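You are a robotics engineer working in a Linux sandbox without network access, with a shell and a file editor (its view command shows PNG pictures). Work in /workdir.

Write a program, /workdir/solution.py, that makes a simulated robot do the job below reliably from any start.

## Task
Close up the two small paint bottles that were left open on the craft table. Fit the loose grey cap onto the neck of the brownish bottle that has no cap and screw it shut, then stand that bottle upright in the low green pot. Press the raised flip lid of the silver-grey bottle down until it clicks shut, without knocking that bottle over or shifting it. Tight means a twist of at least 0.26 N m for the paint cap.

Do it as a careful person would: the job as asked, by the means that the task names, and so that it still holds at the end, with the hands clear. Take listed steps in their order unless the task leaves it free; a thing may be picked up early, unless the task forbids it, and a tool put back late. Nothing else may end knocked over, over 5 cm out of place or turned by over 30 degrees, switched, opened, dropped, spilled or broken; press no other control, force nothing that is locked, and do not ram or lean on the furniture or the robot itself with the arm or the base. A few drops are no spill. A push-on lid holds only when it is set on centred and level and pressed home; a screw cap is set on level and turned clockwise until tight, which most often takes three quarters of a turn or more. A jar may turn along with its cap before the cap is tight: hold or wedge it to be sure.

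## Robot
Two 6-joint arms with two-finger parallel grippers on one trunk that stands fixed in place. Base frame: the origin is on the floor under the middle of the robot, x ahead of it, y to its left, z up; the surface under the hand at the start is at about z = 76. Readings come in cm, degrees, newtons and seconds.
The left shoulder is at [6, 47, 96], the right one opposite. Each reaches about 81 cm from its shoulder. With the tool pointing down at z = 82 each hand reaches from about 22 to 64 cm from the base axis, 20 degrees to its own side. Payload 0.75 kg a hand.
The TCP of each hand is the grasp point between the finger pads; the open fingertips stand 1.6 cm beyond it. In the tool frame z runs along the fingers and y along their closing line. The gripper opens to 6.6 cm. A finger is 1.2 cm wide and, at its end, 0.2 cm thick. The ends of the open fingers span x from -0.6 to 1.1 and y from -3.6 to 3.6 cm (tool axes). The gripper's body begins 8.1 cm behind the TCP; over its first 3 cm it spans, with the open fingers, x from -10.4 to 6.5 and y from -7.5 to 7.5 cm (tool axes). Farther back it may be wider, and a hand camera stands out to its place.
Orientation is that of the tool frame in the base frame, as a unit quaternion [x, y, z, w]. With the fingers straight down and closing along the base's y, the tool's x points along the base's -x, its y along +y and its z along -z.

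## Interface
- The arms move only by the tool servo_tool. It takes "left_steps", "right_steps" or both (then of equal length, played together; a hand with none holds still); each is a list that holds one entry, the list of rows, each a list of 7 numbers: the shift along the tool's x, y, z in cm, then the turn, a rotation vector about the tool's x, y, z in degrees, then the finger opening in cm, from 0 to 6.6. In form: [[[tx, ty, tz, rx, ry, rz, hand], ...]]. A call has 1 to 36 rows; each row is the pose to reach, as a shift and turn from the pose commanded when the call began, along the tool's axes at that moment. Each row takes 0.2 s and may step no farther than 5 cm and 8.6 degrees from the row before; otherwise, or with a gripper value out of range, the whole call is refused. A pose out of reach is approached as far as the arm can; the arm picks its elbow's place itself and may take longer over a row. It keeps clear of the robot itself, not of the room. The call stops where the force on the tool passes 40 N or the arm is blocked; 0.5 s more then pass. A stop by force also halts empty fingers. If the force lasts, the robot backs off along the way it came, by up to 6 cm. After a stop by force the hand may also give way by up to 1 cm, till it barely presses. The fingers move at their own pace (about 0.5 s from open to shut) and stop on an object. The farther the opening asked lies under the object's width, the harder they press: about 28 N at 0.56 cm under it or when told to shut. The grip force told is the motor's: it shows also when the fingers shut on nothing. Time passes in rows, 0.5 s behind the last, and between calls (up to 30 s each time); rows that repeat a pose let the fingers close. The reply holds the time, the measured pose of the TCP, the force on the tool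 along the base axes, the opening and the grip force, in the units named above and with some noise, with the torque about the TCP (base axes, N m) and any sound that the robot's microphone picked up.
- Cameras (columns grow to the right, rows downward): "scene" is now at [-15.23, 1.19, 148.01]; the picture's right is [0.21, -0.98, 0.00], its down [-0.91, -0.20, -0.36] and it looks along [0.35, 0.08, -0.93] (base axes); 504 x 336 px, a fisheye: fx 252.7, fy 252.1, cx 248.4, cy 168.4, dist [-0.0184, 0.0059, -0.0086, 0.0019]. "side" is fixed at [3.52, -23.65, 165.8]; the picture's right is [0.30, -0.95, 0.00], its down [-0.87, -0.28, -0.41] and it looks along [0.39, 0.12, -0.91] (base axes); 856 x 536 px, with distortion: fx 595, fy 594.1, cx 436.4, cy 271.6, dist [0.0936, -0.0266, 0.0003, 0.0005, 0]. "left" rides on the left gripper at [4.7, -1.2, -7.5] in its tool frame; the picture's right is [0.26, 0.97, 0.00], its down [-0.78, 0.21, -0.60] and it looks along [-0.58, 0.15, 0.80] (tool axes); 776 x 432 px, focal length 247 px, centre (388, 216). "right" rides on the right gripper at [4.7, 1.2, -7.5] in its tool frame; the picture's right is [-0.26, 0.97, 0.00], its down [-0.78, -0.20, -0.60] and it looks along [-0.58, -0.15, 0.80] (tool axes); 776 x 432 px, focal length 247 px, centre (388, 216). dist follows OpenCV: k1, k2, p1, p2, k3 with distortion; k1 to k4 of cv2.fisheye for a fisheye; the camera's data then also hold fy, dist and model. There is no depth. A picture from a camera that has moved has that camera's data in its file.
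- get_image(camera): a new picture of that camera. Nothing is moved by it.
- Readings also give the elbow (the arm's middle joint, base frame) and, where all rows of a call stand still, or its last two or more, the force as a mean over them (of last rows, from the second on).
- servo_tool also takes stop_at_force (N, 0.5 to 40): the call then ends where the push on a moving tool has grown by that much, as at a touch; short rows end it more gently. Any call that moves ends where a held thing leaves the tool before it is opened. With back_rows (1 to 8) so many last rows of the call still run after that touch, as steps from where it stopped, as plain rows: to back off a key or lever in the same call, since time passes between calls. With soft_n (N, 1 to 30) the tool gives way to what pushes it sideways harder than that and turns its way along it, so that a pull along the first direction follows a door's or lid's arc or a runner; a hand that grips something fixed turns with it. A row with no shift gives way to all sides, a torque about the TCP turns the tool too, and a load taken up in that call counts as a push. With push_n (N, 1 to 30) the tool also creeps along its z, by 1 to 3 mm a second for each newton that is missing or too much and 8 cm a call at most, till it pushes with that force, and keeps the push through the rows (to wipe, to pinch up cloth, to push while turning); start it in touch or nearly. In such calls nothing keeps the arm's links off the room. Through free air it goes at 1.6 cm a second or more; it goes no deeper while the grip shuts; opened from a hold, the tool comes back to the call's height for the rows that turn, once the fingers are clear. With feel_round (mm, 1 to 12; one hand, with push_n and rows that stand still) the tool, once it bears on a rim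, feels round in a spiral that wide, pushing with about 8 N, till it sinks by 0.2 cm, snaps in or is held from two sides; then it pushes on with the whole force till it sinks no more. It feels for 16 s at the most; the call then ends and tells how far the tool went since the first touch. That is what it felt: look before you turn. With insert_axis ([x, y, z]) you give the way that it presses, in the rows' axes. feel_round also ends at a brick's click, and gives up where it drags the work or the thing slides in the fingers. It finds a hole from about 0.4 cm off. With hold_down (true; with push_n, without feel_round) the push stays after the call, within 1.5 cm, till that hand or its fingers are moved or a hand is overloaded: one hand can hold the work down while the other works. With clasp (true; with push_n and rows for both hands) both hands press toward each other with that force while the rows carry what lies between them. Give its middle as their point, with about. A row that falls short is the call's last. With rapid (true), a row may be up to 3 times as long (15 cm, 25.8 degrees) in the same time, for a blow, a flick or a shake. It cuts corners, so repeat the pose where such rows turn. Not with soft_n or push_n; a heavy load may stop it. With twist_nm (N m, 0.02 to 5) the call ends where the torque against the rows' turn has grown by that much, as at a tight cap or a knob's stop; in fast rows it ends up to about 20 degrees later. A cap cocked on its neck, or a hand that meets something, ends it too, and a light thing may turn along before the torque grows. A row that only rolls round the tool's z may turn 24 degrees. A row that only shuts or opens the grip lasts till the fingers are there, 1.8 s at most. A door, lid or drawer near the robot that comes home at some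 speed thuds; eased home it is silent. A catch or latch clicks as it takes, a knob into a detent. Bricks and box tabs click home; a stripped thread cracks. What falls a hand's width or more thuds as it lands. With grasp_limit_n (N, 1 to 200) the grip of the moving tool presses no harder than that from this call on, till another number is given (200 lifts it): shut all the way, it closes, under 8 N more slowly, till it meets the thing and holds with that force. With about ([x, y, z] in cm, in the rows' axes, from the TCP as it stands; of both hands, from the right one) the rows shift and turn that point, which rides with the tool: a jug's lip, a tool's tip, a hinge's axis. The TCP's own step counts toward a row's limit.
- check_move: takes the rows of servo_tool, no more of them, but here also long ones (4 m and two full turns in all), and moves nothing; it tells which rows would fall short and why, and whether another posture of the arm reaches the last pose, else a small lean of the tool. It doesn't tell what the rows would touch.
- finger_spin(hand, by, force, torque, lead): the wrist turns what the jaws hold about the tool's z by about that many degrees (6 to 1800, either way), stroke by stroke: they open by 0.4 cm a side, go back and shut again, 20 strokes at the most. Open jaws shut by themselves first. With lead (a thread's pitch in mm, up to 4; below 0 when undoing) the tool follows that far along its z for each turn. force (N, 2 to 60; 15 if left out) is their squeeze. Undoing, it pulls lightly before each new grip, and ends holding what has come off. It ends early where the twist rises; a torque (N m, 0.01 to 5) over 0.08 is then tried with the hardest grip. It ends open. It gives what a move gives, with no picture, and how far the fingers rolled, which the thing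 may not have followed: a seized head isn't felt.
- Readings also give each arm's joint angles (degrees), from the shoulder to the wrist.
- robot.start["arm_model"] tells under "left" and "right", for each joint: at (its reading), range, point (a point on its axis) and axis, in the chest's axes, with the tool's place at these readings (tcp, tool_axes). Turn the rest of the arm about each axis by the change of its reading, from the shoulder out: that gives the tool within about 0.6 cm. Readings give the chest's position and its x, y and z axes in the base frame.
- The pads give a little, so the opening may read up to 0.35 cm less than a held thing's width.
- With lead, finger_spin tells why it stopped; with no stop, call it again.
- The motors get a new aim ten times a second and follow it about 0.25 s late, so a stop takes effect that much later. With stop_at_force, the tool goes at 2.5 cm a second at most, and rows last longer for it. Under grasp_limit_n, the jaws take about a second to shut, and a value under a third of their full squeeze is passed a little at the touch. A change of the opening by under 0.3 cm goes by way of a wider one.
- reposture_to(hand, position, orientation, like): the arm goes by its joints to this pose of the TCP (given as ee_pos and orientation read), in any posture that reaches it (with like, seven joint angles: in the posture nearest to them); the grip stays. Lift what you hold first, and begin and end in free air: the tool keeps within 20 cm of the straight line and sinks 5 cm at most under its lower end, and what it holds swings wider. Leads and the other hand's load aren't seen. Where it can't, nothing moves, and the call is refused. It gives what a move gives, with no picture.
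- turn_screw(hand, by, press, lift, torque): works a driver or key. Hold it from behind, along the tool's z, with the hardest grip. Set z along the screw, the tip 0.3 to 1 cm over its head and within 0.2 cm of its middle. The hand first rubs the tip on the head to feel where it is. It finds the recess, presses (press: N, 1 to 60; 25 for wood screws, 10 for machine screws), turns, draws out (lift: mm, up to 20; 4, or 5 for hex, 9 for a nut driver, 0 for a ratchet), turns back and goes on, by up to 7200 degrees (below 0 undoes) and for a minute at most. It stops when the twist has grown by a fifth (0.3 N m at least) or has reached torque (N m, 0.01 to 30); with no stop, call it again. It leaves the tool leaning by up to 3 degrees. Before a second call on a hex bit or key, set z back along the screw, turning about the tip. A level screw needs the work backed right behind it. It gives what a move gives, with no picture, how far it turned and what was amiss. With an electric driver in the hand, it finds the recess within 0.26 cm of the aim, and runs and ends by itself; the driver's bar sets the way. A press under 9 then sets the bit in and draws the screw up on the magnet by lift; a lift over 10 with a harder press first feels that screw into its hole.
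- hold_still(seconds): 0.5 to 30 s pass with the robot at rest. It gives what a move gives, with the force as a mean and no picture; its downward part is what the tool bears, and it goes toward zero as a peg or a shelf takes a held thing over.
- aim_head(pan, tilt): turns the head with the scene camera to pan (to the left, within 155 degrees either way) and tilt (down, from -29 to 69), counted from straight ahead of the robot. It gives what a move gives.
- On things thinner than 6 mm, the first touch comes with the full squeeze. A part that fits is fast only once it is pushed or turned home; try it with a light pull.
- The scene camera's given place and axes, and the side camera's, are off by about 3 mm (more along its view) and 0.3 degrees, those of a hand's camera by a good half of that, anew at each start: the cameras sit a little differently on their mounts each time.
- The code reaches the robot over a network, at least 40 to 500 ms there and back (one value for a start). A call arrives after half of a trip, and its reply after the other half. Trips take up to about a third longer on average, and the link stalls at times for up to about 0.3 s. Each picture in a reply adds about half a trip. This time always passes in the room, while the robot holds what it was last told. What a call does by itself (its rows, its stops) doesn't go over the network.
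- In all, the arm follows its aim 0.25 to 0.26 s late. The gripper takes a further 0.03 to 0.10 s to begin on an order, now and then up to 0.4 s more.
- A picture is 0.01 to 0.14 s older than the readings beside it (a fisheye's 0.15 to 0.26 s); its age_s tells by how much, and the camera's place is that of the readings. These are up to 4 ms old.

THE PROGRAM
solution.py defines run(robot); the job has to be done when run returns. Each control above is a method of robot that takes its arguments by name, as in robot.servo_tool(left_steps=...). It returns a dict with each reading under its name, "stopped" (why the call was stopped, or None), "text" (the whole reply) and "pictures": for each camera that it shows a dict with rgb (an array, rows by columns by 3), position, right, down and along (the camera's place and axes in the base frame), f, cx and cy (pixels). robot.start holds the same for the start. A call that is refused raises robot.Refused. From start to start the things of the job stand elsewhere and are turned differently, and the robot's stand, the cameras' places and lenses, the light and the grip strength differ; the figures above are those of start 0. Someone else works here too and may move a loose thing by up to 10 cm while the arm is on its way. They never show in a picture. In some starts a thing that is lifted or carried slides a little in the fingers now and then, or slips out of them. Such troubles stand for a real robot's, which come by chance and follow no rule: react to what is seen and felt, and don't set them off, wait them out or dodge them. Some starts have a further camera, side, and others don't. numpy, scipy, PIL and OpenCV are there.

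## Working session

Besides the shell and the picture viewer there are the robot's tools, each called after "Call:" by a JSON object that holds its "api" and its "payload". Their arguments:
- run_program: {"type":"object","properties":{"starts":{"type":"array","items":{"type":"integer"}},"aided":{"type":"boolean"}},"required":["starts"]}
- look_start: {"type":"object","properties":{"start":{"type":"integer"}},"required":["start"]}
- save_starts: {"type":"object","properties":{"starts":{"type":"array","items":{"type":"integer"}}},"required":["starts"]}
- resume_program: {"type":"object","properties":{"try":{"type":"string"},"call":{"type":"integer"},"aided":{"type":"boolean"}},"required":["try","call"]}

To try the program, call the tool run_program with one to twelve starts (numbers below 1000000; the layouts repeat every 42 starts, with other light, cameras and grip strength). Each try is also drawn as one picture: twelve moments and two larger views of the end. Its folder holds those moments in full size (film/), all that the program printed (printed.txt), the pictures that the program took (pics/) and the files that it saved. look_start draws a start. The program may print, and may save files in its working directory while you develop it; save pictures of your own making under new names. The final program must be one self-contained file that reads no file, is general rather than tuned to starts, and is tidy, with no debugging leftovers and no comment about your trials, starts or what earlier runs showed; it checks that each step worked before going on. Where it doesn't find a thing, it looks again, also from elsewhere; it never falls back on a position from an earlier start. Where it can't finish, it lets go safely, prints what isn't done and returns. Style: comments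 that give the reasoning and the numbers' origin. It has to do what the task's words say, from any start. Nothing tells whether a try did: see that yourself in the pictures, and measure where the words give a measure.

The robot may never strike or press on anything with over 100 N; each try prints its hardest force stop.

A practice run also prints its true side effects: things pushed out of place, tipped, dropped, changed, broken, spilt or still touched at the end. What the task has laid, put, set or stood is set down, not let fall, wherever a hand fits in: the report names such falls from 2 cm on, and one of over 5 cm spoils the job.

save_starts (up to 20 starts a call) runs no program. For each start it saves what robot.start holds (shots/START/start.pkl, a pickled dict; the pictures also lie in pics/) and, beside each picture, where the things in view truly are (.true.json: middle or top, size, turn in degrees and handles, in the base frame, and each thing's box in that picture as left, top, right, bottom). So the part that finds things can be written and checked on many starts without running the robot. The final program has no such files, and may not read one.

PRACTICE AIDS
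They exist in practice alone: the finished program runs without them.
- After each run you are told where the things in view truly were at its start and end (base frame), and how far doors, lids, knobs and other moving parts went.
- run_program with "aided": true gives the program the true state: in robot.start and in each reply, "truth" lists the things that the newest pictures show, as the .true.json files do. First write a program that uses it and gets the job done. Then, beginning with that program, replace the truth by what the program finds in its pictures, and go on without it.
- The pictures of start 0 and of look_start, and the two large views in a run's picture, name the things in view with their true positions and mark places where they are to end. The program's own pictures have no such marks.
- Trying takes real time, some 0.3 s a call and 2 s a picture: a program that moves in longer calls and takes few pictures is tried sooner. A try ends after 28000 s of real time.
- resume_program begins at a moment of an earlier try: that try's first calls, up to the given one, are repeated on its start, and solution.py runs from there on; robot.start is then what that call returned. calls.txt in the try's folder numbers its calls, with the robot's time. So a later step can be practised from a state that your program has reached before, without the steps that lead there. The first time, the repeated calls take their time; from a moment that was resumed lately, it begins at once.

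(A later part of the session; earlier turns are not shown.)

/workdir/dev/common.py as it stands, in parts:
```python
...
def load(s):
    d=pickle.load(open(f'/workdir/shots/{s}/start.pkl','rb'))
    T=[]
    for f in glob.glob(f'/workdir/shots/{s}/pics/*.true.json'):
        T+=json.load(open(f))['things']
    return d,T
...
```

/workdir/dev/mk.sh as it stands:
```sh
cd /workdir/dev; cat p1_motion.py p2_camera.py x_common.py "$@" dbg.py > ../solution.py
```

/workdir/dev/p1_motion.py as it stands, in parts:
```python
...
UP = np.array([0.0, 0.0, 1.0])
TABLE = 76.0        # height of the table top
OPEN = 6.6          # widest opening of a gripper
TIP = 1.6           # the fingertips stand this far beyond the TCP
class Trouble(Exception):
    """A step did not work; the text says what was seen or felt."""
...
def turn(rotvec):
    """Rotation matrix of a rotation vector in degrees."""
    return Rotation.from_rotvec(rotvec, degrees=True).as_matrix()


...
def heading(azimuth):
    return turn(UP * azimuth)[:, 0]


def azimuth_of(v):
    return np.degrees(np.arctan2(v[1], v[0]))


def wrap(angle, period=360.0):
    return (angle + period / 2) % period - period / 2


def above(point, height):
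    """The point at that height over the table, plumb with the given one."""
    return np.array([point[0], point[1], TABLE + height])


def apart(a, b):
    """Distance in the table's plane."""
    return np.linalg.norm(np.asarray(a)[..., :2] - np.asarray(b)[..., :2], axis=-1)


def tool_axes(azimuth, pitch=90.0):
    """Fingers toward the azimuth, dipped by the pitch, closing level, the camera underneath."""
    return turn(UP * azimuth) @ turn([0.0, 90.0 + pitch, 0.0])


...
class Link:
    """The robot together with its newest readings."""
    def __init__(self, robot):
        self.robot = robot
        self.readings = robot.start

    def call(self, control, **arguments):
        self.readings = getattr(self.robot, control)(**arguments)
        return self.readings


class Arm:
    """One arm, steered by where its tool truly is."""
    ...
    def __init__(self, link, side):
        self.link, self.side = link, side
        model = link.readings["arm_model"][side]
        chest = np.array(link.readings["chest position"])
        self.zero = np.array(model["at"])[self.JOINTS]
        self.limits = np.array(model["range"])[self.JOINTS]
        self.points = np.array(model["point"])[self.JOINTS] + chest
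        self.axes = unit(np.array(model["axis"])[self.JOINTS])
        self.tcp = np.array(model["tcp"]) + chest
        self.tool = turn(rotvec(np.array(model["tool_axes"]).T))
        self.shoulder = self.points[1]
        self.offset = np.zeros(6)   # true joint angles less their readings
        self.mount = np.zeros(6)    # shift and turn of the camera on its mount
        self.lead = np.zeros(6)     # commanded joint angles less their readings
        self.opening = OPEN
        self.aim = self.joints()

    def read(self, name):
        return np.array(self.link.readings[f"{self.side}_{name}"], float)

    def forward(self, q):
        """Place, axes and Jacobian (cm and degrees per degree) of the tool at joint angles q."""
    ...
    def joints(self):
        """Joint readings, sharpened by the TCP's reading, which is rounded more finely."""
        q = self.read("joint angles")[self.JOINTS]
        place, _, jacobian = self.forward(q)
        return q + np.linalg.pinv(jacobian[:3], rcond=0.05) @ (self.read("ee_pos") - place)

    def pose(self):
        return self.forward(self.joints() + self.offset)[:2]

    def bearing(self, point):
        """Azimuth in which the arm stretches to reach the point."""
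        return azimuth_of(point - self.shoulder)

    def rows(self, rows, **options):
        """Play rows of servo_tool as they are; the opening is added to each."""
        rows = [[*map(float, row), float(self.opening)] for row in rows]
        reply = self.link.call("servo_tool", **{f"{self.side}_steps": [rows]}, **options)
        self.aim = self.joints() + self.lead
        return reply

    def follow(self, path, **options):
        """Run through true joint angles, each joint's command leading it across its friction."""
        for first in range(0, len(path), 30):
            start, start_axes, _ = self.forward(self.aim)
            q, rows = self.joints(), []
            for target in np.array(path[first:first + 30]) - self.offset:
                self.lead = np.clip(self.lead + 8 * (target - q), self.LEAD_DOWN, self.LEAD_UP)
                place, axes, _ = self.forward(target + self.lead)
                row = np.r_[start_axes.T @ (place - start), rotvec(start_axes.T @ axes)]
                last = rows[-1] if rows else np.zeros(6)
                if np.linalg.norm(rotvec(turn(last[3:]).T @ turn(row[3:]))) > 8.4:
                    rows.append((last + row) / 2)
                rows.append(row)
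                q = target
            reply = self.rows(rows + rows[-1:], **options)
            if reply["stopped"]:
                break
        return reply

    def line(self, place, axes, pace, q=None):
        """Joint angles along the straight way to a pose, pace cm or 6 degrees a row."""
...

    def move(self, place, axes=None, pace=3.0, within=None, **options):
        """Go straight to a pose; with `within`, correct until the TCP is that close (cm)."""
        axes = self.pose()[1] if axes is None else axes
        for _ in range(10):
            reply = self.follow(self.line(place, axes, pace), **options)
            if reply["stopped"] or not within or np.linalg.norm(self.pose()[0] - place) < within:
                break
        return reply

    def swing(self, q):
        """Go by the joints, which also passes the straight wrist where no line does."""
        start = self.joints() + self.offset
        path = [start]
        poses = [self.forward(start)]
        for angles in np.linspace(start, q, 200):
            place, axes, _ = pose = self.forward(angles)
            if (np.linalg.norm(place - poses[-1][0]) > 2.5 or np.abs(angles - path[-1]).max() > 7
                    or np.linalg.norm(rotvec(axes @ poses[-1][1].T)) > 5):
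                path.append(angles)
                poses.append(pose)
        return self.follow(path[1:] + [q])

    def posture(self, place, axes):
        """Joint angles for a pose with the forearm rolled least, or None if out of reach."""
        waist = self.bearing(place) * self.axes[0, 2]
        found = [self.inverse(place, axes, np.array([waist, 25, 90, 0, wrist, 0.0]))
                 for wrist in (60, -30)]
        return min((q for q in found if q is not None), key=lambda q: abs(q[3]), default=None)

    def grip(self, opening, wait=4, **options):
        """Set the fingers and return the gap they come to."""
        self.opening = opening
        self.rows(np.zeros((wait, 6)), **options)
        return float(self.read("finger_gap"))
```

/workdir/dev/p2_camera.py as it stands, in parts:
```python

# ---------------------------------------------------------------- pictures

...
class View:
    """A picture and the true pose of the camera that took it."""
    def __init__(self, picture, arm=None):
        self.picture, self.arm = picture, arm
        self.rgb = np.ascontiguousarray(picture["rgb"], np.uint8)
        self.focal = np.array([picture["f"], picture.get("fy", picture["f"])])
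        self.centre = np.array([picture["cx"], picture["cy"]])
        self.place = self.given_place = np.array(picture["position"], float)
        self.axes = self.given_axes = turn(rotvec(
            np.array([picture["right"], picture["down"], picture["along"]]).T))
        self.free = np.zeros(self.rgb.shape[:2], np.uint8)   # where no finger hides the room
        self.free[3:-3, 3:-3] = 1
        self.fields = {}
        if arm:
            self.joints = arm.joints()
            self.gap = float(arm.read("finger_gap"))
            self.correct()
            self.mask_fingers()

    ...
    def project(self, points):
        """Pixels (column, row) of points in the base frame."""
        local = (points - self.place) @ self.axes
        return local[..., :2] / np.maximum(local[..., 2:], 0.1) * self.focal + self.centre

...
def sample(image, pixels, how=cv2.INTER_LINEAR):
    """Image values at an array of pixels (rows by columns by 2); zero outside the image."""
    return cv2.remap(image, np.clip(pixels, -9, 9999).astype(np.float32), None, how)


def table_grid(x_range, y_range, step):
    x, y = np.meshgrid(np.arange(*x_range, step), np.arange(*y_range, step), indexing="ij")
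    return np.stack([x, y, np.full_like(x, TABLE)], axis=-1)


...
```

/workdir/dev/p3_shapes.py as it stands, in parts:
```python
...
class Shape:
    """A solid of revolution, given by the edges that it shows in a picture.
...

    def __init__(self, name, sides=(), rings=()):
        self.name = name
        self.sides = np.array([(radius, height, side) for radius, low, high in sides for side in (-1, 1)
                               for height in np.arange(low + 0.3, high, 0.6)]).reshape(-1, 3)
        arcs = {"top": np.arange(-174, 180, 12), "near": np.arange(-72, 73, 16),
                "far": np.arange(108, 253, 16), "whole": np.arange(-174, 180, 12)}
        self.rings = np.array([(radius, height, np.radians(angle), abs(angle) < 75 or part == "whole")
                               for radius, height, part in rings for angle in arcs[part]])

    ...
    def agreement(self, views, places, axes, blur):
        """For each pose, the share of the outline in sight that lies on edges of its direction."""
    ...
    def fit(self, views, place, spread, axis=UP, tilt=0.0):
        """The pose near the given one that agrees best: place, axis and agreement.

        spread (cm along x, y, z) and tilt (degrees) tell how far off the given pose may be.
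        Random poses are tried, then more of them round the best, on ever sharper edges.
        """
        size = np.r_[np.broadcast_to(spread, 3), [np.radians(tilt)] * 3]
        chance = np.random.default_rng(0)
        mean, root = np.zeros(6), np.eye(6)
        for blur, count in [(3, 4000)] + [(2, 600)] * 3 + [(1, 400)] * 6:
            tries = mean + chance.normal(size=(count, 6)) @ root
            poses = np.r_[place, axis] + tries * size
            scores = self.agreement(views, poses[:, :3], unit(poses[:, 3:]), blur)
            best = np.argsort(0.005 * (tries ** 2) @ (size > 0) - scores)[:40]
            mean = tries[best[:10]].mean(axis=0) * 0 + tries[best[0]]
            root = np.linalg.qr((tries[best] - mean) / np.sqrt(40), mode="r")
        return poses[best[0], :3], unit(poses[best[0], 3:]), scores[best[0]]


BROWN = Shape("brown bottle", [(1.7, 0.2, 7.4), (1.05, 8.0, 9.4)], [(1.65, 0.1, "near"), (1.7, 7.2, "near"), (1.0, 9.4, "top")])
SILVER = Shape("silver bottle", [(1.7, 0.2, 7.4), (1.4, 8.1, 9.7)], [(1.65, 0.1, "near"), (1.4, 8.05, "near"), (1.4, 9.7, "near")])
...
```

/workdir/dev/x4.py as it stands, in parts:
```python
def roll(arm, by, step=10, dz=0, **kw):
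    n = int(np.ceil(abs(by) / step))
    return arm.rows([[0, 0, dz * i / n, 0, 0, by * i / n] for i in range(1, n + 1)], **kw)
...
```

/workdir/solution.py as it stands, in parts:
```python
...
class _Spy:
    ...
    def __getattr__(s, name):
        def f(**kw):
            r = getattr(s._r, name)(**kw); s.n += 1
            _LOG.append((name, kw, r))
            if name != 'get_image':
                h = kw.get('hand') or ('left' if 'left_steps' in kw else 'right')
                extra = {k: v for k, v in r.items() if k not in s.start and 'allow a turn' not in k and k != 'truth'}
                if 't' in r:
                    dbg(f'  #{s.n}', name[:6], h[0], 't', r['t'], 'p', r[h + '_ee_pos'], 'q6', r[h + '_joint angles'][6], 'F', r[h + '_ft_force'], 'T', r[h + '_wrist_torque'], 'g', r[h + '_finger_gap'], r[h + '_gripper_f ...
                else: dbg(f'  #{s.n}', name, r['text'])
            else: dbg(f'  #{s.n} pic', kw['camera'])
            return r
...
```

```bash
cd /workdir && python - <<'E'
s=open('dev/p1_motion.py').read()
s=s.replace('''        self.readings = robot.start

    def call(self, control, **arguments):
        self.readings = getattr(self.robot, control)(**arguments)
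''','''        self.readings = robot.start
        self.clicks = 0     # how many the microphone has picked up

    def call(self, control, **arguments):
        self.readings = getattr(self.robot, control)(**arguments)
        self.clicks += "click" in str(self.readings.get("heard"))
''')
a=s.index('    def rows(self'); b=s.index('    def follow(')
s=s[:a]+'''    def rows(self, rows, **options):
        """Play rows of servo_tool, each with the present opening; returns why they stopped."""
        rows = [[*map(float, row), float(self.opening)] for row in rows]
        stopped = self.link.call("servo_tool", **{f"{self.side}_steps": [rows]}, **options)["stopped"]
        if stopped:     # a stop sets the command to the measured pose
            self.lead = np.zeros(6)
        return stopped

'''+s[b:]
s=s.replace("        self.aim = self.joints()\n","")
s=s.replace('''    def follow(self, path, **options):''','''    def follow(self, path):''')
s=s.replace('''            start, start_axes, _ = self.forward(self.aim)
            q, rows = self.joints(), []
''','''            q, rows = self.joints(), []
            start, start_axes, _ = self.forward(q + self.lead)
''')
s=s.replace("range(0, len(path), 30)","range(0, len(path), 17)").replace("first + 30","first + 17")
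s=s.replace('''            reply = self.rows(rows + rows[-1:], **options)
            if reply["stopped"]:
                break
        return reply
''','''            stopped = self.rows(rows + rows[-1:])
            if stopped:
                raise Trouble(stopped)
''')
a=s.index('    def move(self'); b=s.index('    def swing(')
s=s[:a]+'''    def move(self, place, axes=None, pace=3.0, within=None):
        """Go straight to a pose; with `within`, correct until the TCP is that close (cm)."""
        axes = self.pose()[1] if axes is None else axes
        for tried in range(8):
            self.follow(self.line(place, axes, pace))
            miss = np.linalg.norm(self.pose()[0] - place)
            if not within or miss < within:
                return
            if tried and miss > 1.0:
                raise Trouble(f"something holds the {self.side} hand up")

'''+s[b:]
s=s.replace("        return self.follow(path[1:] + [q])","        self.follow(path[1:] + [q])")
a=s.index('    def grip(self')
s=s[:a]+'''    def roll(self, angle, pace, **options):
        """Turn about the tool's z, clockwise seen from the wrist, by pace degrees a row."""
        angles = np.linspace(0, angle, int(abs(angle) / pace) + 2)[1:]
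        return self.rows([[0, 0, 0, 0, 0, a] for a in [*angles, angle, angle]], **options)

    def grip(self, opening):
        """Set the fingers and return the gap they come to."""
        self.opening = opening
        self.rows(np.zeros((4, 6)))
        return float(self.read("finger_gap"))
'''
open('dev/p1_motion.py','w').write(s)

s=open('dev/p3_shapes.py').read()
s=s[:s.index('BROWN = Shape')].rstrip()+'\n'
s=s.replace('''    def __init__(self, name, sides=(), rings=()):
        self.name = name
''','''    def __init__(self, name, radius, height, sides, rings, coloured=None):
        self.name, self.radius, self.height, self.coloured = name, radius, height, coloured
''')
s=s.replace(', "whole": np.arange(-174, 180, 12)}','}').replace(' or part == "whole"','').replace("tries[best[:10]].mean(axis=0) * 0 + ","")
s+='''
    def search(self, views, grid):
        """Where on a grid of the table the thing stands upright, or None."""
        parts = np.array_split(grid.reshape(-1, 3), grid.size // 2000 + 1)
        scores = np.concatenate([self.agreement(views, part, UP[None], 2) for part in parts])
        scores = scores.reshape(grid.shape[:2])
        peaks = scores == ndimage.maximum_filter(scores, 11)
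        fits = [self.fit(views, place, 0.3) for place in grid[peaks][np.argsort(-scores[peaks])[:3]]]
        for place, _, score in sorted(fits, key=lambda fit: -fit[2]):
            if score > FOUND and self.coloured(views, place):
                return place
        return None


def colour(views, place, radius, heights):
    """Median log colour of the side of an upright cylinder that faces each camera."""
    samples = [np.zeros((1, 3))]
    for view in views:
        facing = azimuth_of(view.place - place)
        pixels = view.project(np.array([[place + radius * heading(facing + angle) + height * UP
                                         for angle in range(-50, 51, 20)] for height in heights]))
        samples.append(sample(view.rgb, pixels)[sample(view.free, pixels) > 0])
    return np.log(np.median(np.vstack(samples), axis=0) + 5)


def dark_label(views, place):
    """The brown bottle's label is far darker than its shoulder; the silver one's is not."""
    return (colour(views, place, 1.7, [4, 5, 6, 6.7]) - colour(views, place, 1.6, [7.5]))[2] < -0.45


def grey_top(views, place):
    red, _, blue = colour(views, place, 0.7, [2.2])
    return red - blue < 0.45


def green_wall(views, place):
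    red, green, _ = colour(views, place, 3.9, [4.5, 5.5])
    return green - red > -0.1


FOUND = 0.4
BODY, FOOT, LABEL = (1.7, 0.2, 7.4), (1.65, 0.1, "near"), (1.7, 7.2, "near")
NECK, MOUTH = (1.05, 8.0, 9.4), (1.0, 9.4, "top")
BROWN = Shape("brown bottle", 1.7, 9.4, [BODY, NECK], [FOOT, LABEL, MOUTH], dark_label)
CAPPED = Shape("capped bottle", 1.7, 10.4, [BODY, (1.4, 8.1, 10.2)],
               [FOOT, LABEL, (1.4, 8.05, "near"), (1.36, 10.28, "top")], dark_label)
SILVER = Shape("silver bottle", 2.0, 13.0, [BODY, (1.4, 8.1, 9.7)],
               [FOOT, (1.4, 8.05, "near"), (1.4, 9.7, "near")],
               lambda views, place: not dark_label(views, place))
CAP = Shape("cap", 1.5, 2.3, [(1.4, 0.0, 2.2)], [(1.4, 0.0, "near"), (1.36, 2.23, "top")], grey_top)
POT = Shape("green pot", 4.3, 6.4, [], [(3.35, 6.5, "top")], green_wall)
OPENING = Shape("bottle's neck", 1.7, 9.4, [NECK], [LABEL, MOUTH])
LID = Shape("flip lid", 1.4, 0.6, [], [(1.36, 0.27, "top"), (1.36, -0.27, "near")])


def lid_agreement(view, place, azimuths, angles):
    """How well a flip lid on the bottle at `place` agrees, by its hinge's azimuth and its angle."""
    out = np.array([heading(azimuth) for azimuth in azimuths])[:, None]
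    cos, sin = np.cos(np.radians(angles))[:, None], np.sin(np.radians(angles))[:, None]
    normals = sin * out + cos * UP
    middles = place + 9.7 * UP + 1.47 * (out - cos * out + sin * UP) + 0.28 * normals
    normals = normals * np.sign(((view.place - middles) * normals).sum(-1, keepdims=True))
    scores = LID.agreement([view], middles.reshape(-1, 3), normals.reshape(-1, 3), 2)
    return scores.reshape(len(azimuths), len(angles))
'''
open('dev/p3_shapes.py','w').write(s)
E
cat > dev/p4_job.py <<'E'


# ---------------------------------------------------------------- the job

SURVEY = {
    "right": [(32, -42, 20, 40, 50), (36, -38, 20, 40, 50), (40, -48, 20, 30, 110),
              (38, -34, 24, 70, 110), (40, -34, 24, 20, 110), (50, -40, 24, -30, 110),
              (50, -22, 20, -90, 110), (34, -30, 20, -30, 60), (28, -20, 20, -10, 50),
              (36, 0, 20, -20, 60), (30, 2, 20, 50, 60), (36, -8, 24, 20, 100), (34, -28, 24, 20, 90)],
    "left": [(30, 20, 20, -90, 60), (48, 20, 20, -90, 50), (32, 6, 20, -90, 100),
             (30, -6, 20, -30, 70), (28, -4, 20, 10, 40), (36, 6, 24, -20, 100), (44, 10, 29, 70, 110)]}
PARK = {"right": (32, -38, 22, 10, 85), "left": (30, 26, 24, -40, 70)}
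CLEAR = 17.0
HOLD_HEIGHT, HOLD_PITCH = 6.0, 10.0
GRASP_HEIGHT = {BROWN: 6.8, CAP: 2.0, CAPPED: 10.0}
WIDTH = {BROWN: 3.3, SILVER: 3.3, CAP: 2.7, CAPPED: 2.7}
TIGHT = 0.26

HAND = np.array(
    [(0, side * y, z, radius) for side in (-1, 1) for y, z, radius in
     [(3.6, 1, 0.7), (4.1, -1, 1.2), (4.8, -3.2, 1.9), (5.2, -5.8, 2.3), (5.6, -10, 2.2), (2, -10, 2.2)]]
    + [(4.5, 0, -9, 2.3), (-8.5, 0, -12, 2.9), (-4.5, 0, -12, 2.5)]
    + [(0, 0, z, 4) for z in (-14, -20, -26)])


def hand_balls(place, axes):
    return np.c_[place + HAND[:, :3] @ axes.T, HAND[:, 3]]


def thing_balls(thing, place):
    heights = np.linspace(1, thing.height - 0.8 * thing.radius, 5)
    return np.c_[place + heights[:, None] * UP, np.full(5, 1.1 * thing.radius)]


def gap_between(balls, others):
    distances = np.linalg.norm(balls[:, None, :3] - others[:, :3], axis=-1)
    return (distances - balls[:, None, 3] - others[:, 3]).min()


class Job:
    def __init__(self, robot):
        self.link = Link(robot)
        self.left, self.right = Arm(self.link, "left"), Arm(self.link, "right")
        self.calibrated = False
        self.at = {}        # where the foot of each thing was seen last
        self.load = None    # the thing in the right hand
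        self.seat = None    # its foot and axis in the tool's frame

    # ------------------------------------------------------------ looking

    def look(self, arm):
        return View(self.link.robot.get_image(camera=arm.side)["pictures"][arm.side], arm)

    def survey(self, arm, shift):
        views = []
        for x, y, height, azimuth, pitch in SURVEY[arm.side]:
            arm.move(above((x - abs(shift), y), height + abs(shift)), tool_axes(azimuth + 5 * shift, pitch))
            views.append(self.look(arm))
        self.park(arm)
        return views

    def find(self, things, others=()):
        for shift in (0, 2, -2):
            views = self.survey(self.right, shift) + self.survey(self.left, shift)
            if not self.calibrated:
                self.calibrated = min(calibrate([self.left, self.right], views)) > 200
            found = {thing: thing.search(views, table_grid((25, 61), (-58, 21), 0.3))
                     for thing in (*things, *others)}
            self.at.update({thing: place for thing, place in found.items() if place is not None})
            missing = [thing.name for thing in things if found[thing] is None]
            if self.calibrated and not missing:
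                return
        raise Trouble("not found: " + ", ".join(missing or ["marks on the table"]))

    def refit(self, view, shape, place, spread=0.4, axis=UP, tilt=0.0):
        place, axis, score = shape.fit([view], place, spread, axis, tilt)
        if score < FOUND:
            raise Trouble(f"the {shape.name} does not show where it should be")
        return place, axis

    def sight(self, arm, thing):
        view = self.look(arm)
        self.at[thing] = self.refit(view, thing, self.at[thing])[0]
        return view

    # ------------------------------------------------------------ room to move

    def room(self, balls, but=None):
        others = [thing_balls(thing, place) for thing, place in self.at.items() if thing is not but]
        return gap_between(np.vstack(balls), np.vstack(others))

    def roomy_axes(self, thing, points, azimuths, pitches):
        left = hand_balls(*self.left.pose())
        choices = []
        for pitch in pitches:
            for azimuth in azimuths:
                axes = tool_axes(azimuth, pitch)
                way = [*points, *np.linspace(self.backed_off(points[0], axes), points[0], 4)]
                outward = 1.5 * heading(self.right.bearing(points[0]))
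                postures = [self.right.posture(place + outward, axes) for place in way]
                if all(q is not None and abs(q[3]) < 60 and q[4] > 15 for q in postures):
                    balls = [hand_balls(place, axes) for place in way]
                    choices.append((min(self.room(balls, thing), gap_between(np.vstack(balls), left) + 1.5, 1.5), axes))
                    if choices[-1][0] >= 1.5:
                        return axes
        return max(choices, key=lambda choice: choice[0], default=(0, None))[1]

    @staticmethod
    def backed_off(place, axes):
        return place + axes[:, 2] * max(TABLE + CLEAR - place[2], 0) / axes[2, 2]

    def lift_for(self, thing, goal, axes):
        way = np.linspace(self.at[thing], goal, 25)
        for lift in (1.0, 3.5, 8.0):
            if self.room([np.r_[thing_balls(thing, foot), hand_balls(foot + GRASP_HEIGHT[thing] * UP, axes)]
                          for foot in way + lift * UP], thing) > 0.3:
                return lift
        return 14.0

    def free_spot(self, thing, axes, wish):
        def cost(spot):
            balls = [thing_balls(POT, spot)]
            if thing is BROWN:
                side = tool_axes(self.left.bearing(spot), HOLD_PITCH)
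                balls += [hand_balls(spot + HOLD_HEIGHT * UP - back * side[:, 2], side) for back in (0, 3, 6, 9)]
            return 0.06 * apart(spot, wish) + 0.15 * self.lift_for(thing, spot, axes) - min(self.room(balls, thing), 4)
        level = np.median([place[2] for place in self.at.values()])
        return min((np.array([x, wish[1] + y, level]) for x in (33, 35, 38) for y in range(-10, 9, 2)), key=cost)

    # ------------------------------------------------------------ handling

    def withdraw(self, arm):
        place, axes = arm.pose()
        if axes[2, 2] > -0.45:
            azimuth = azimuth_of(axes[:, 2])
            arm.move(place - 5 * axes[:, 2], pace=1.5)
            place = place - 9 * heading(azimuth)
            arm.move(above(place, 10.5))
            arm.swing(arm.posture(above(place, 19), tool_axes(azimuth, 55)))
        elif place[2] < TABLE + CLEAR - 1:
            arm.move(self.backed_off(place, axes), pace=1.5)

    def park(self, arm):
        if arm.opening != OPEN:
            arm.grip(OPEN)
        self.withdraw(arm)
        x, y, height, azimuth, pitch = PARK[arm.side]
        arm.move(above((x, y), height), tool_axes(azimuth, pitch))

    def close_on(self, arm, thing):
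        gap = arm.grip(0)
        if abs(gap - WIDTH[thing]) > 0.45:
            raise Trouble(f"the {arm.side} fingers shut to {gap:.1f} cm, not on the {thing.name}")

    def hold(self, thing):
        left = self.left
        azimuth = left.bearing(self.at[thing])
        axes = tool_axes(azimuth, HOLD_PITCH)
        start = self.at[thing] - 9 * heading(azimuth)
        left.move(above(start, 19), tool_axes(azimuth, 55))
        sights = [(self.sight(left, thing), self.at[thing])]
        left.swing(left.posture(above(start, 10.5), axes))
        for back, within in ((4.0, 0.25), (0.2, 0.1)):
            sights.append((self.sight(left, thing), self.at[thing]))
            left.move(self.at[thing] + HOLD_HEIGHT * UP - back * axes[:, 2], axes, 1.2, within)
        self.close_on(left, thing)
        return sights

    def pick(self, thing, axes):
        right, up = self.right, GRASP_HEIGHT[thing] * UP
        if axes is None:
            raise Trouble(f"the {thing.name} is out of reach")
        right.move(self.backed_off(self.at[thing] + up, axes), axes)
        for back, within in ((4.0, 0.25), (0.0, 0.1)):
            self.sight(right, thing)
            right.move(self.at[thing] + up - back * axes[:, 2], axes, 1.5, within)
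        place, axes = right.pose()
        self.close_on(right, thing)
        self.load, self.seat = thing, ((self.at[thing] - place) @ axes, UP @ axes)

    def check_load(self):
        if abs(self.right.read("finger_gap") - WIDTH[self.load]) > 0.6:
            raise Trouble(f"the {self.load.name} has slipped")
        view = self.look(self.right)
        place, axes = self.right.pose()
        foot, axis = self.refit(view, self.load, place + axes @ self.seat[0], 0.3, axes @ self.seat[1], 3.0)
        self.seat = (foot - place) @ axes, axis @ axes
        return view

    def bring(self, foot, axes=None, pace=1.5, within=None):
        axes = self.right.pose()[1] if axes is None else axes
        lean = np.degrees(np.cross(axes @ self.seat[1], UP))
        if np.linalg.norm(lean) > 3:
            axes = turn(lean) @ axes
        self.right.move(foot - axes @ self.seat[0], axes, pace, within)

    def put_down(self, foot):
        self.bring(foot + 0.8 * UP, within=0.3)
        self.check_load()
        self.bring(foot + 0.4 * UP, within=0.15)
        self.bring(foot - 0.25 * UP, pace=0.25)
        self.at[self.load], self.load = foot, None
        self.right.grip(OPEN)
        self.withdraw(self.right)

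    def shift(self, thing, wish):
        place = self.at[thing] + GRASP_HEIGHT[thing] * UP
        axes = self.roomy_axes(thing, [place], self.right.bearing(place) + np.array([0, -20, 20, -40, 40]), (70, 60, 50, 40))
        self.pick(thing, axes)
        spot = self.free_spot(thing, axes, wish)
        lift = self.lift_for(thing, spot, axes) * UP
        self.bring(self.at[thing] + lift, axes, within=0.25)
        self.bring(spot + lift, axes, 1.0)
        self.put_down(spot)
        self.sight(self.right, thing)

    # ------------------------------------------------------------ the cap

    def upright_axes(self, thing, place):
        return self.roomy_axes(thing, [place + GRASP_HEIGHT[thing] * UP], (0, 30, -30, 60, -60, 90), [90])

    def cap_bottle(self):
        self.shift(BROWN, (35, -4))
        if self.upright_axes(CAP, self.at[CAP]) is None:
            self.shift(CAP, (38, -22))
        self.park(self.right)
        self.hold(BROWN)
        self.pick(CAP, self.upright_axes(CAP, self.at[CAP]))
        facing = self.left.bearing(self.at[BROWN])
        self.set_cap_on(facing + 40)
        self.screw_cap(facing + 50, facing - 48)
        self.at[CAPPED] = self.at.pop(BROWN)
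        del self.at[CAP]
        self.park(self.right)
        self.park(self.left)

    def set_cap_on(self, azimuth):
        right, axes = self.right, tool_axes(azimuth)
        self.bring(self.at[CAP] + 11 * UP, pace=2.0)
        for _ in range(3):
            self.bring(self.at[BROWN] + 11 * UP - 3.0 * axes[:, 0], axes, 2.0)
            self.at[BROWN] = self.refit(self.check_load(), OPENING, self.at[BROWN], 0.5)[0]
            self.bring(self.at[BROWN] + 10.5 * UP, axes, within=0.2)
            self.bring(self.at[BROWN] + 9.8 * UP, axes, 0.5, 0.08)
            right.rows(np.zeros((10, 6)), push_n=8, feel_round=3)
            place, tool = right.pose()
            cap = place + tool @ self.seat[0]
            if cap[2] - self.at[BROWN][2] < 8.85 and apart(cap, self.at[BROWN]) < 0.7:
                self.load = None
                return
            self.bring(above(cap, 11))
        raise Trouble("the cap does not sink onto the neck")

    def twist(self):
        return self.right.read("wrist_torque")[2]

    def screw_cap(self, first, last):
        right = self.right
        place, axes = right.pose()
        cap = place + axes @ self.seat[0]
        idle, turned, best = 0.1, 0.0, 0.0
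        for _ in range(8):
            span = wrap(azimuth_of(-right.pose()[1][:, 0]) - last)
            if right.roll(span, 5, twist_nm=0.2):
                while wrap(azimuth_of(-right.pose()[1][:, 0]) - last) > 0 and best < TIGHT + 0.12:
                    right.roll(3, 1.5)
                    best = max(best, self.twist() - idle)
            turned += span - wrap(azimuth_of(-right.pose()[1][:, 0]) - last)
            right.grip(5.5)
            if best >= TIGHT + 0.12:
                self.look(right)
                return
            right.roll(wrap(azimuth_of(-right.pose()[1][:, 0]) - first) - 3, 20)
            right.roll(3, 1.5)
            idle = max(self.twist(), 0.05)
            cap = self.refit(self.look(right), CAP, cap, 0.3)[0]
            right.move(cap + GRASP_HEIGHT[CAP] * UP, tool_axes(first), within=0.08)
            self.close_on(right, CAP)
        raise Trouble("the cap does not get tight")

    # ------------------------------------------------------------ the pot

    def stand_in_pot(self):
        axes = self.upright_axes(CAPPED, self.at[CAPPED])
        self.pick(CAPPED, axes)
        lift = max(self.lift_for(CAPPED, self.at[POT], axes), 8.0) * UP
        self.bring(self.at[CAPPED] + lift, axes)
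        self.check_load()
        self.bring(self.at[POT] + lift, axes, 2.0)
        self.at[POT] = self.refit(self.check_load(), POT, self.at[POT])[0]
        self.bring(self.at[POT] + lift, axes, within=0.25)
        self.put_down(self.at[POT] + 0.4 * UP)
        self.look(self.right)
        self.park(self.right)

    # ------------------------------------------------------------ the flip lid

    def shut_lid(self):
        right = self.right
        sights = self.hold(SILVER)
        top = self.at[SILVER] + 8 * UP
        axes = tool_axes(right.bearing(top), 45)
        right.move(top - 12 * axes[:, 2], axes)
        sights.append((self.sight(right, SILVER), self.at[SILVER]))
        azimuths, angles = np.arange(0, 360, 6), np.arange(20, 151, 6)
        scores = sum(lid_agreement(view, place, azimuths, angles) for view, place in sights)
        row, column = np.unravel_index(scores.argmax(), scores.shape)
        dbg("LID", azimuths[row], angles[column], scores.max() / len(sights))
        out, foot = heading(azimuths[row]), self.at[SILVER]
        way = [foot + along * out + height * UP for along, height in
               [(3.4, 15.5), (3.4, 11.6), (0.0, 11.6), (-0.7, 11.0)]]
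        axes = self.roomy_axes(SILVER, [tip + 1.2 * UP for tip in way], right.bearing(top) + np.array([0, -15, 15, -30]), (55, 45, 35))
        tip = axes @ [0.5, 0.0, TIP]
        right.grip(0)
        clicks = self.link.clicks
        for point, pace in zip(way, (2.0, 1.0, 0.4, 0.3)):
            right.move(point - tip, axes, pace, 0.25)
        for height in np.arange(10.6, 9.7, -0.2):
            if self.link.clicks > clicks:
                break
            right.move(foot - 0.7 * out + height * UP - tip, axes, 0.2)
        right.move(way[-1] + 3 * UP - tip, axes, 1.0)
        right.move(top - 12 * axes[:, 2], axes)
        right.grip(OPEN)
        view = self.sight(right, SILVER)
        dbg("LID2", self.link.clicks - clicks, lid_agreement(view, self.at[SILVER], azimuths[row:row + 1], np.arange(0, 100, 5)))
        self.park(right)
        self.park(self.left)


def run(robot):
    job = Job(robot)
    job.park(job.left)
    job.find([BROWN, CAP, POT, SILVER])
    job.cap_bottle()
    job.stand_in_pot()
    job.shut_lid()
E
cat > dev/dbg.py <<'E'


# ======== development wrapper
import pickle as _pk, time as _tm, traceback as _tb
np.set_printoptions(precision=2, suppress=True, linewidth=200)
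_LOG = []
_TXT = open('dbg.txt', 'w')
_TRUE = {}
def dbg(*a):
    print(*[round(float(x), 2) if isinstance(x, (float, np.floating)) else x for x in a], file=_TXT, flush=True)
def _truth(T):
    o = {}
    for t in T or []:
        n = t['name']
        if n == 'water pot' and 'centre' in t: o['pot'] = t
        elif n == 'silver paint bottle': o['silver'] = t
        elif n == 'silver bottle flip lid': o['lid'] = t
        elif n == 'stone taupe paint bottle': o['brown'] = t
        elif n == 'stone taupe bottle flip lid': o['caplid'] = t
    for t in T or []:
        if t['name'] == 'paint cap' and 'caplid' in o and np.linalg.norm(np.array(t['centre']) - o['caplid']['centre']) < 2.5: o['cap'] = t
    o.pop('caplid', None)
    o = {k: [b for a, b in t.items() if a in ('centre', 'yaw', 'tilt', 'now')] for k, t in o.items()}
    new = {k: v for k, v in o.items() if _TRUE.get(k) != v}
    _TRUE.update(o)
    return ' '.join(f'{k}={v}' for k, v in new.items()).replace(', ', ',')
class _Spy:
    def __init__(s, robot):
        s._r = robot; s.start = robot.start; s.Refused = robot.Refused; s.n = 0
        _LOG.append(('start', {}, {k: v for k, v in robot.start.items() if k != 'pictures'}))
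        dbg('START', _truth(robot.start.get('truth')))
    def __getattr__(s, name):
        def f(**kw):
            r = getattr(s._r, name)(**kw); s.n += 1
            _LOG.append((name, kw, r))
            if name != 'get_image':
                h = kw.get('hand') or ('left' if 'left_steps' in kw else 'right')
                extra = {k: v for k, v in r.items() if k not in s.start and 'allow a turn' not in k and k != 'truth' and 'mean force' not in k and 'stopped' not in k}
                if 't' in r:
                    dbg(f'  #{s.n}', h[0], 't', r['t'], 'p', r[h + '_ee_pos'], 'q6', r[h + '_joint angles'][6], 'F', r[h + '_ft_force'], 'Tz', r[h + '_wrist_torque'][2], 'g', r[h + '_finger_gap'], r[h + '_gripper_force'], {k: v for k, v in kw.items() if 'steps' not in k} or '', (r['stopped'] or '')[:110], extra or '', _truth(r.get('truth')))
                else: dbg(f'  #{s.n}', name, r['text'])
            else: dbg(f'  #{s.n} pic', kw['camera'], _truth(r.get('truth')))
            return {k: v for k, v in r.items() if k != 'truth'}
        return f
def note(key, val): _LOG.append(('note', key, val))
_fit = Shape.fit
def _fit2(s, views, place, spread, axis=UP, tilt=0.0):
    r = _fit(s, views, place, spread, axis, tilt)
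    dbg('FIT', s.name, len(views), r[0], 'd', r[0] - place, *(['lean', np.degrees(r[1][:2])] if tilt else []), 'score', r[2])
    note('fit', (s.name, len(views), place, spread, axis, tilt, r, dict(_TRUE)))
    return r
Shape.fit = _fit2
_cal = calibrate
def calibrate(arms, views):
    r = _cal(arms, views); c = [x for a in arms for x in (a.offset, a.mount)]
    dbg('CAL', r, *c); note('calib', c)
    return r
def _trace(name):
    f = getattr(Job, name)
    def g(s, *a, **k):
        dbg('>>', name, *[getattr(x, 'name', getattr(x, 'side', '')) for x in a]); note('tag', name)
        try: return f(s, *a, **k)
        except Trouble as e: dbg('!!', name, e); raise
    setattr(Job, name, g)
for _n in ('find', 'park', 'hold', 'pick', 'put_down', 'shift', 'cap_bottle', 'set_cap_on', 'screw_cap', 'stand_in_pot', 'shut_lid', 'let_go'):
    if hasattr(Job, _n): _trace(_n)
_run = run
def run(robot):
    t = _tm.process_time()
    try: _run(_Spy(robot))
    except Exception: print(_tb.format_exc()[-200:]); dbg(_tb.format_exc())
    dbg('cpu', _tm.process_time() - t)
    _pk.dump(_LOG, open('log.pkl', 'wb'))
E
echo 'cd /workdir/dev; cat p1_motion.py p2_camera.py p3_shapes.py p4_job.py "$@" dbg.py > ../solution.py; python -m py_compile ../solution.py' > dev/mk.sh; sh dev/mk.sh; df -h /workdir | tail -1; du -sh runs
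```

```text
/dev/vda        252G  2.1G   80G   3% /
391M	runs
```

Call:
{"api": "run_program", "payload": {"starts": [0,1], "aided": true}}

```text
start 0: the program ran to its end; ended at 351 s after 207 calls; force stops 0; side effects: none; picture: runs/013_start0/film.png
truly, at the start (base frame, cm): stone taupe paint bottle middle [43.7, -17.0, 80.7], turned -36.0 degrees; water pot top [34.3, -37.6, 76.4], turned -153.0 degrees; silver bottle flip lid middle [48.2, -1.4, 87.2], turned to 70.0 degrees (shut 0.0, open 150.0); paint cap middle [47.0, -1.0, 84.9], turned 180.0 degrees; silver paint bottle middle [47.0, -1.0, 80.7], turned 180.0 degrees; water pot middle [34.3, -37.6, 79.2], turned -153.0 degrees; stone taupe bottle flip lid middle [47.0, -27.0, 78.0], turned to -0.0 degrees (shut 0.0, open 150.0); paint cap middle [47.0, -27.0, 76.8], turned 180.0 degrees; flat paintbrush middle [57.8, -19.7, 77.2], turned 0.0 degrees; red paint dish middle [45.0, -63.0, 77.3], turned 180.0 degrees; blank canvas middle [63.0, -56.0, 76.8], turned -92.0 degrees; clay heart middle [64.4, -11.6, 77.4], turned 180.0 degrees; tea biscuit middle [67.5, 18.8, 79.2], turned 177.0 degrees; tea biscuit middle [68.2, 17.2, 79.0], turned 177.0 degrees; grape middle [69.1, 14.1, 78.5], turned 180.0 degrees; grape middle [70.4, 13.3, 79.9], turned 180.0 degrees
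truly, at the end (base frame, cm): stone taupe paint bottle middle [34.3, -37.7, 81.1], turned -54.0 degrees; water pot top [34.3, -37.6, 76.4], turned -153.0 degrees; silver bottle flip lid middle [47.0, -0.8, 86.0], turned to -0.0 degrees (shut 0.0, open 150.0); stone taupe bottle flip lid middle [34.3, -37.7, 86.4], turned to -0.0 degrees (shut 0.0, open 150.0); paint cap middle [34.3, -37.7, 85.3], turned 153.0 degrees; water pot middle [34.3, -37.6, 79.2], turned -153.0 degrees; paint cap middle [47.0, -0.8, 84.9], turned 179.0 degrees; red paint dish middle [45.0, -63.0, 77.3], turned 180.0 degrees; silver paint bottle middle [47.0, -0.8, 80.7], turned 179.0 degrees; flat paintbrush middle [57.8, -19.7, 77.2], turned 0.0 degrees; blank canvas middle [63.0, -56.0, 76.8], turned -92.0 degrees; fine paintbrush middle [33.0, -73.3, 76.4], turned -89.0 degrees; blue paint dish middle [45.0, -71.5, 77.3], turned 180.0 degrees; wide paintbrush middle [37.0, -73.3, 76.4], turned -89.0 degrees; tea biscuit middle [67.5, 18.8, 79.2], turned 177.0 degrees; tea biscuit middle [68.2, 17.2, 79.0], turned 177.0 degrees
truly, parts that move: silver bottle flip lid turns from 0 (shut) to 150 (open) degrees: 70 at the start, -0 to 70 on the way, -0 at the end; stone taupe bottle flip lid turns from 0 (shut) to 150 (open) degrees: -0 at the start, -0 to 0.7 on the way, -0 at the end; ivory bottle flip lid turns from 0 (shut) to 150 (open) degrees: -0 at the start, -0 to -0 on the way, -0 at the end; raw sienna bottle flip lid turns from 0 (shut) to 150 (open) degrees: 0 at the start, 0 to 0 on the way, 0 at the end

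start 1: the program ran to its end; ended at 317 s after 186 calls; force stops 0; side effects: paint silver is still touched; picture: runs/013_start1/film.png
truly, at the start (base frame, cm): stone taupe paint bottle middle [45.9, -9.6, 80.7], turned 84.0 degrees; water pot top [44.8, -35.5, 76.4], turned 134.0 degrees; silver bottle flip lid middle [48.2, 3.6, 87.2], turned to 70.0 degrees (shut 0.0, open 150.0); paint cap middle [47.0, 4.0, 84.9], turned 180.0 degrees; silver paint bottle middle [47.0, 4.0, 80.7], turned 180.0 degrees; water pot middle [44.8, -35.5, 79.2], turned 134.0 degrees; stone taupe bottle flip lid middle [47.0, -22.0, 78.0], turned to -0.0 degrees (shut 0.0, open 150.0); paint cap middle [47.0, -22.0, 76.8], turned 180.0 degrees; flat paintbrush middle [57.8, -14.7, 77.2], turned 0.0 degrees
truly, at the end (base frame, cm): stone taupe paint bottle middle [44.7, -35.3, 81.1], turned 73.0 degrees; water pot top [44.8, -35.5, 76.4], turned 134.0 degrees; silver bottle flip lid middle [47.1, 4.1, 86.5], turned to -0.0 degrees (shut 0.0, open 150.0); silver paint bottle middle [47.1, 4.0, 81.1], turned -180.0 degrees; paint cap middle [47.1, 4.0, 85.3], turned -180.0 degrees; clay heart middle [64.4, -6.6, 77.4], turned 180.0 degrees; flat paintbrush middle [57.8, -14.7, 77.2], turned 0.0 degrees; grape middle [69.1, 19.1, 78.5], turned 180.0 degrees; grape middle [70.4, 18.3, 79.9], turned 180.0 degrees; grape middle [71.7, 16.6, 80.7], turned 180.0 degrees; tea biscuit middle [68.2, 22.2, 79.0], turned 177.0 degrees; tea biscuit middle [67.5, 23.8, 79.2], turned 177.0 degrees; grape middle [71.4, 19.9, 80.6], turned 180.0 degrees; grape middle [73.2, 17.2, 81.8], turned 180.0 degrees; grape middle [74.0, 15.6, 79.9], turned 180.0 degrees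; grape middle [72.5, 19.2, 82.2], turned 180.0 degrees
truly, parts that move: silver bottle flip lid turns from 0 (shut) to 150 (open) degrees: 70 at the start, -0 to 70 on the way, -0 at the end; stone taupe bottle flip lid turns from 0 (shut) to 150 (open) degrees: -0 at the start, -0 to 0.6 on the way, -0 at the end; ivory bottle flip lid turns from 0 (shut) to 150 (open) degrees: -0 at the start, -0 to -0 on the way, -0 at the end; raw sienna bottle flip lid turns from 0 (shut) to 150 (open) degrees: 0 at the start, 0 to 0 on the way, 0 at the end; snow white bottle flip lid turns from 0 (shut) to 150 (open) degrees: -0 at the start, -0 to -0 on the way, -0 at the end
^^^^^^^^^^^^^^^
  File "solution.py", line 613, in refit
    raise Trouble(f"the {shape.name} does not show where it should be")
<run_path>.Trouble: the silver bottle does not show where it should be
```

```bash
cd /workdir; grep -v '^  #' runs/013_start0/dbg.txt | cut -c1-200
```

```text
START brown=[[43.7,-17.0,80.7],-36.0,0] lid=[[48.2,-1.4,87.2],70.0] silver=[[47.0,-1.0,80.7],180.0,0] pot=[[34.3,-37.6,79.2],-153.0,0] cap=[[47.0,-27.0,76.8],180.0,0]
>> park left
>> find 
>> park right
>> park left
CAL [2969, 7167] [ 1.38 -0.35 -0.07 -2.48 -0.27  2.37] [ 0.14  0.08 -0.31  0.26 -0.02 -0.02] [-1.79 -0.23  0.15  3.93  1.73 -0.19] [-0.02 -0.01 -0.03  0.07 -0.19 -0.  ]
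FIT brown bottle 20 [ 43.29 -17.05  76.2 ] d [-0.01  0.15  0.2 ] score 0.59
FIT brown bottle 20 [46.78 -1.05 76.16] d [-0.12 -0.05  0.16] score 0.43
FIT brown bottle 20 [ 24.83 -44.65  76.1 ] d [-0.17 -0.15  0.1 ] score 0.15
FIT cap 20 [ 46.53 -27.07  76.22] d [-0.07  0.03  0.22] score 0.61
FIT cap 20 [46.51 -0.95 76.08] d [-0.09  0.05  0.08] score 0.21
FIT cap 20 [ 43.1  -17.    76.09] d [-0.2  -0.1   0.09] score 0.18
FIT green pot 20 [ 33.62 -37.56  76.31] d [-0.08  0.04  0.31] score 0.78
FIT green pot 20 [ 42.71 -58.77  76.33] d [ 0.31 -0.77  0.33] score 0.29
FIT green pot 20 [59.37 20.7  75.93] d [-0.13  0.1  -0.07] score 0.22
FIT silver bottle 20 [46.77 -1.07 76.19] d [-0.13 -0.07  0.19] score 0.66
FIT silver bottle 20 [ 43.29 -17.04  76.3 ] d [-0.01  0.16  0.3 ] score 0.44
FIT silver bottle 20 [42.89 -1.65 76.  ] d [-0.11 -0.05 -0.  ] score 0.14
>> cap_bottle
>> shift brown bottle 
>> pick brown bottle 
FIT brown bottle 1 [ 43.39 -16.96  76.  ] d [ 0.1   0.09 -0.2 ] score 0.75
FIT brown bottle 1 [ 43.24 -17.    76.16] d [-0.14 -0.04  0.16] score 0.76
>> put_down 
FIT brown bottle 1 [35.09 -4.08 77.02] d [ 0.1  -0.    0.02] lean [-1.2   0.02] score 0.72
FIT brown bottle 1 [35.17 -3.83 76.1 ] d [ 0.17  0.17 -0.11] score 0.77
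>> park right
>> hold brown bottle
FIT brown bottle 1 [35.36 -4.04 75.92] d [ 0.19 -0.22 -0.18] score 0.7
FIT brown bottle 1 [35.45 -3.63 76.15] d [0.09 0.42 0.24] score 0.67
FIT brown bottle 1 [35.39 -3.57 76.13] d [-0.07  0.05 -0.02] score 0.72
>> pick cap 
FIT cap 1 [ 46.63 -27.1   75.93] d [ 0.09 -0.03 -0.29] score 0.75
FIT cap 1 [ 46.61 -27.06  76.1 ] d [-0.02  0.04  0.17] score 0.75
>> set_cap_on 
FIT cap 1 [38.28 -4.72 87.24] d [-0.02 -0.03  0.07] lean [0.14 1.13] score 0.89
FIT bottle's neck 1 [35.34 -3.94 76.35] d [-0.05 -0.37  0.21] score 0.75
>> screw_cap  
FIT cap 1 [35.54 -3.42 84.51] d [ 0.11 -0.03 -0.04] score 0.72
FIT cap 1 [35.53 -3.35 84.68] d [-0.01  0.07  0.17] score 0.75
FIT cap 1 [35.76 -3.27 84.49] d [ 0.23  0.08 -0.18] score 0.67
>> park right
>> park left
>> stand_in_pot
>> pick capped bottle 
FIT capped bottle 1 [35.24 -2.68 76.37] d [-0.09  1.26  0.03] score 0.66
FIT capped bottle 1 [35.22 -2.67 76.33] d [-0.03  0.01 -0.04] score 0.73
FIT capped bottle 1 [35.13 -2.89 90.01] d [-0.05 -0.09 -0.2 ] lean [1.09 0.81] score 0.69
FIT capped bottle 1 [ 33.63 -37.45  90.52] d [-0.05  0.06  0.17] lean [0.73 0.51] score 0.71
FIT green pot 1 [ 33.61 -37.69  76.06] d [-0.01 -0.13 -0.25] score 0.52
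>> put_down 
FIT capped bottle 1 [ 33.53 -37.76  77.31] d [-0.09  0.04  0.05] lean [1.76 0.78] score 0.74
>> park right
>> shut_lid
>> hold silver bottle
FIT silver bottle 1 [46.65 -0.86 76.39] d [-0.11  0.21  0.2 ] score 0.61
FIT silver bottle 1 [46.81 -0.64 76.13] d [ 0.16  0.22 -0.26] score 0.56
FIT silver bottle 1 [47.04 -0.92 76.16] d [ 0.23 -0.28  0.03] score 0.59
FIT silver bottle 1 [46.6  -1.06 76.27] d [-0.44 -0.14  0.11] score 0.49
LID 342 68 0.54
FIT silver bottle 1 [46.63 -0.87 76.24] d [ 0.04  0.19 -0.03] score 0.46
LID2 1 [[ 0.57  0.56  0.41  0.36  0.23  0.07 -0.02 -0.08 -0.04 -0.01  0.03  0.05  0.01  0.04 -0.01 -0.08 -0.08 -0.07 -0.06 -0.02]]
>> park right
>> park left
cpu 83.37
```

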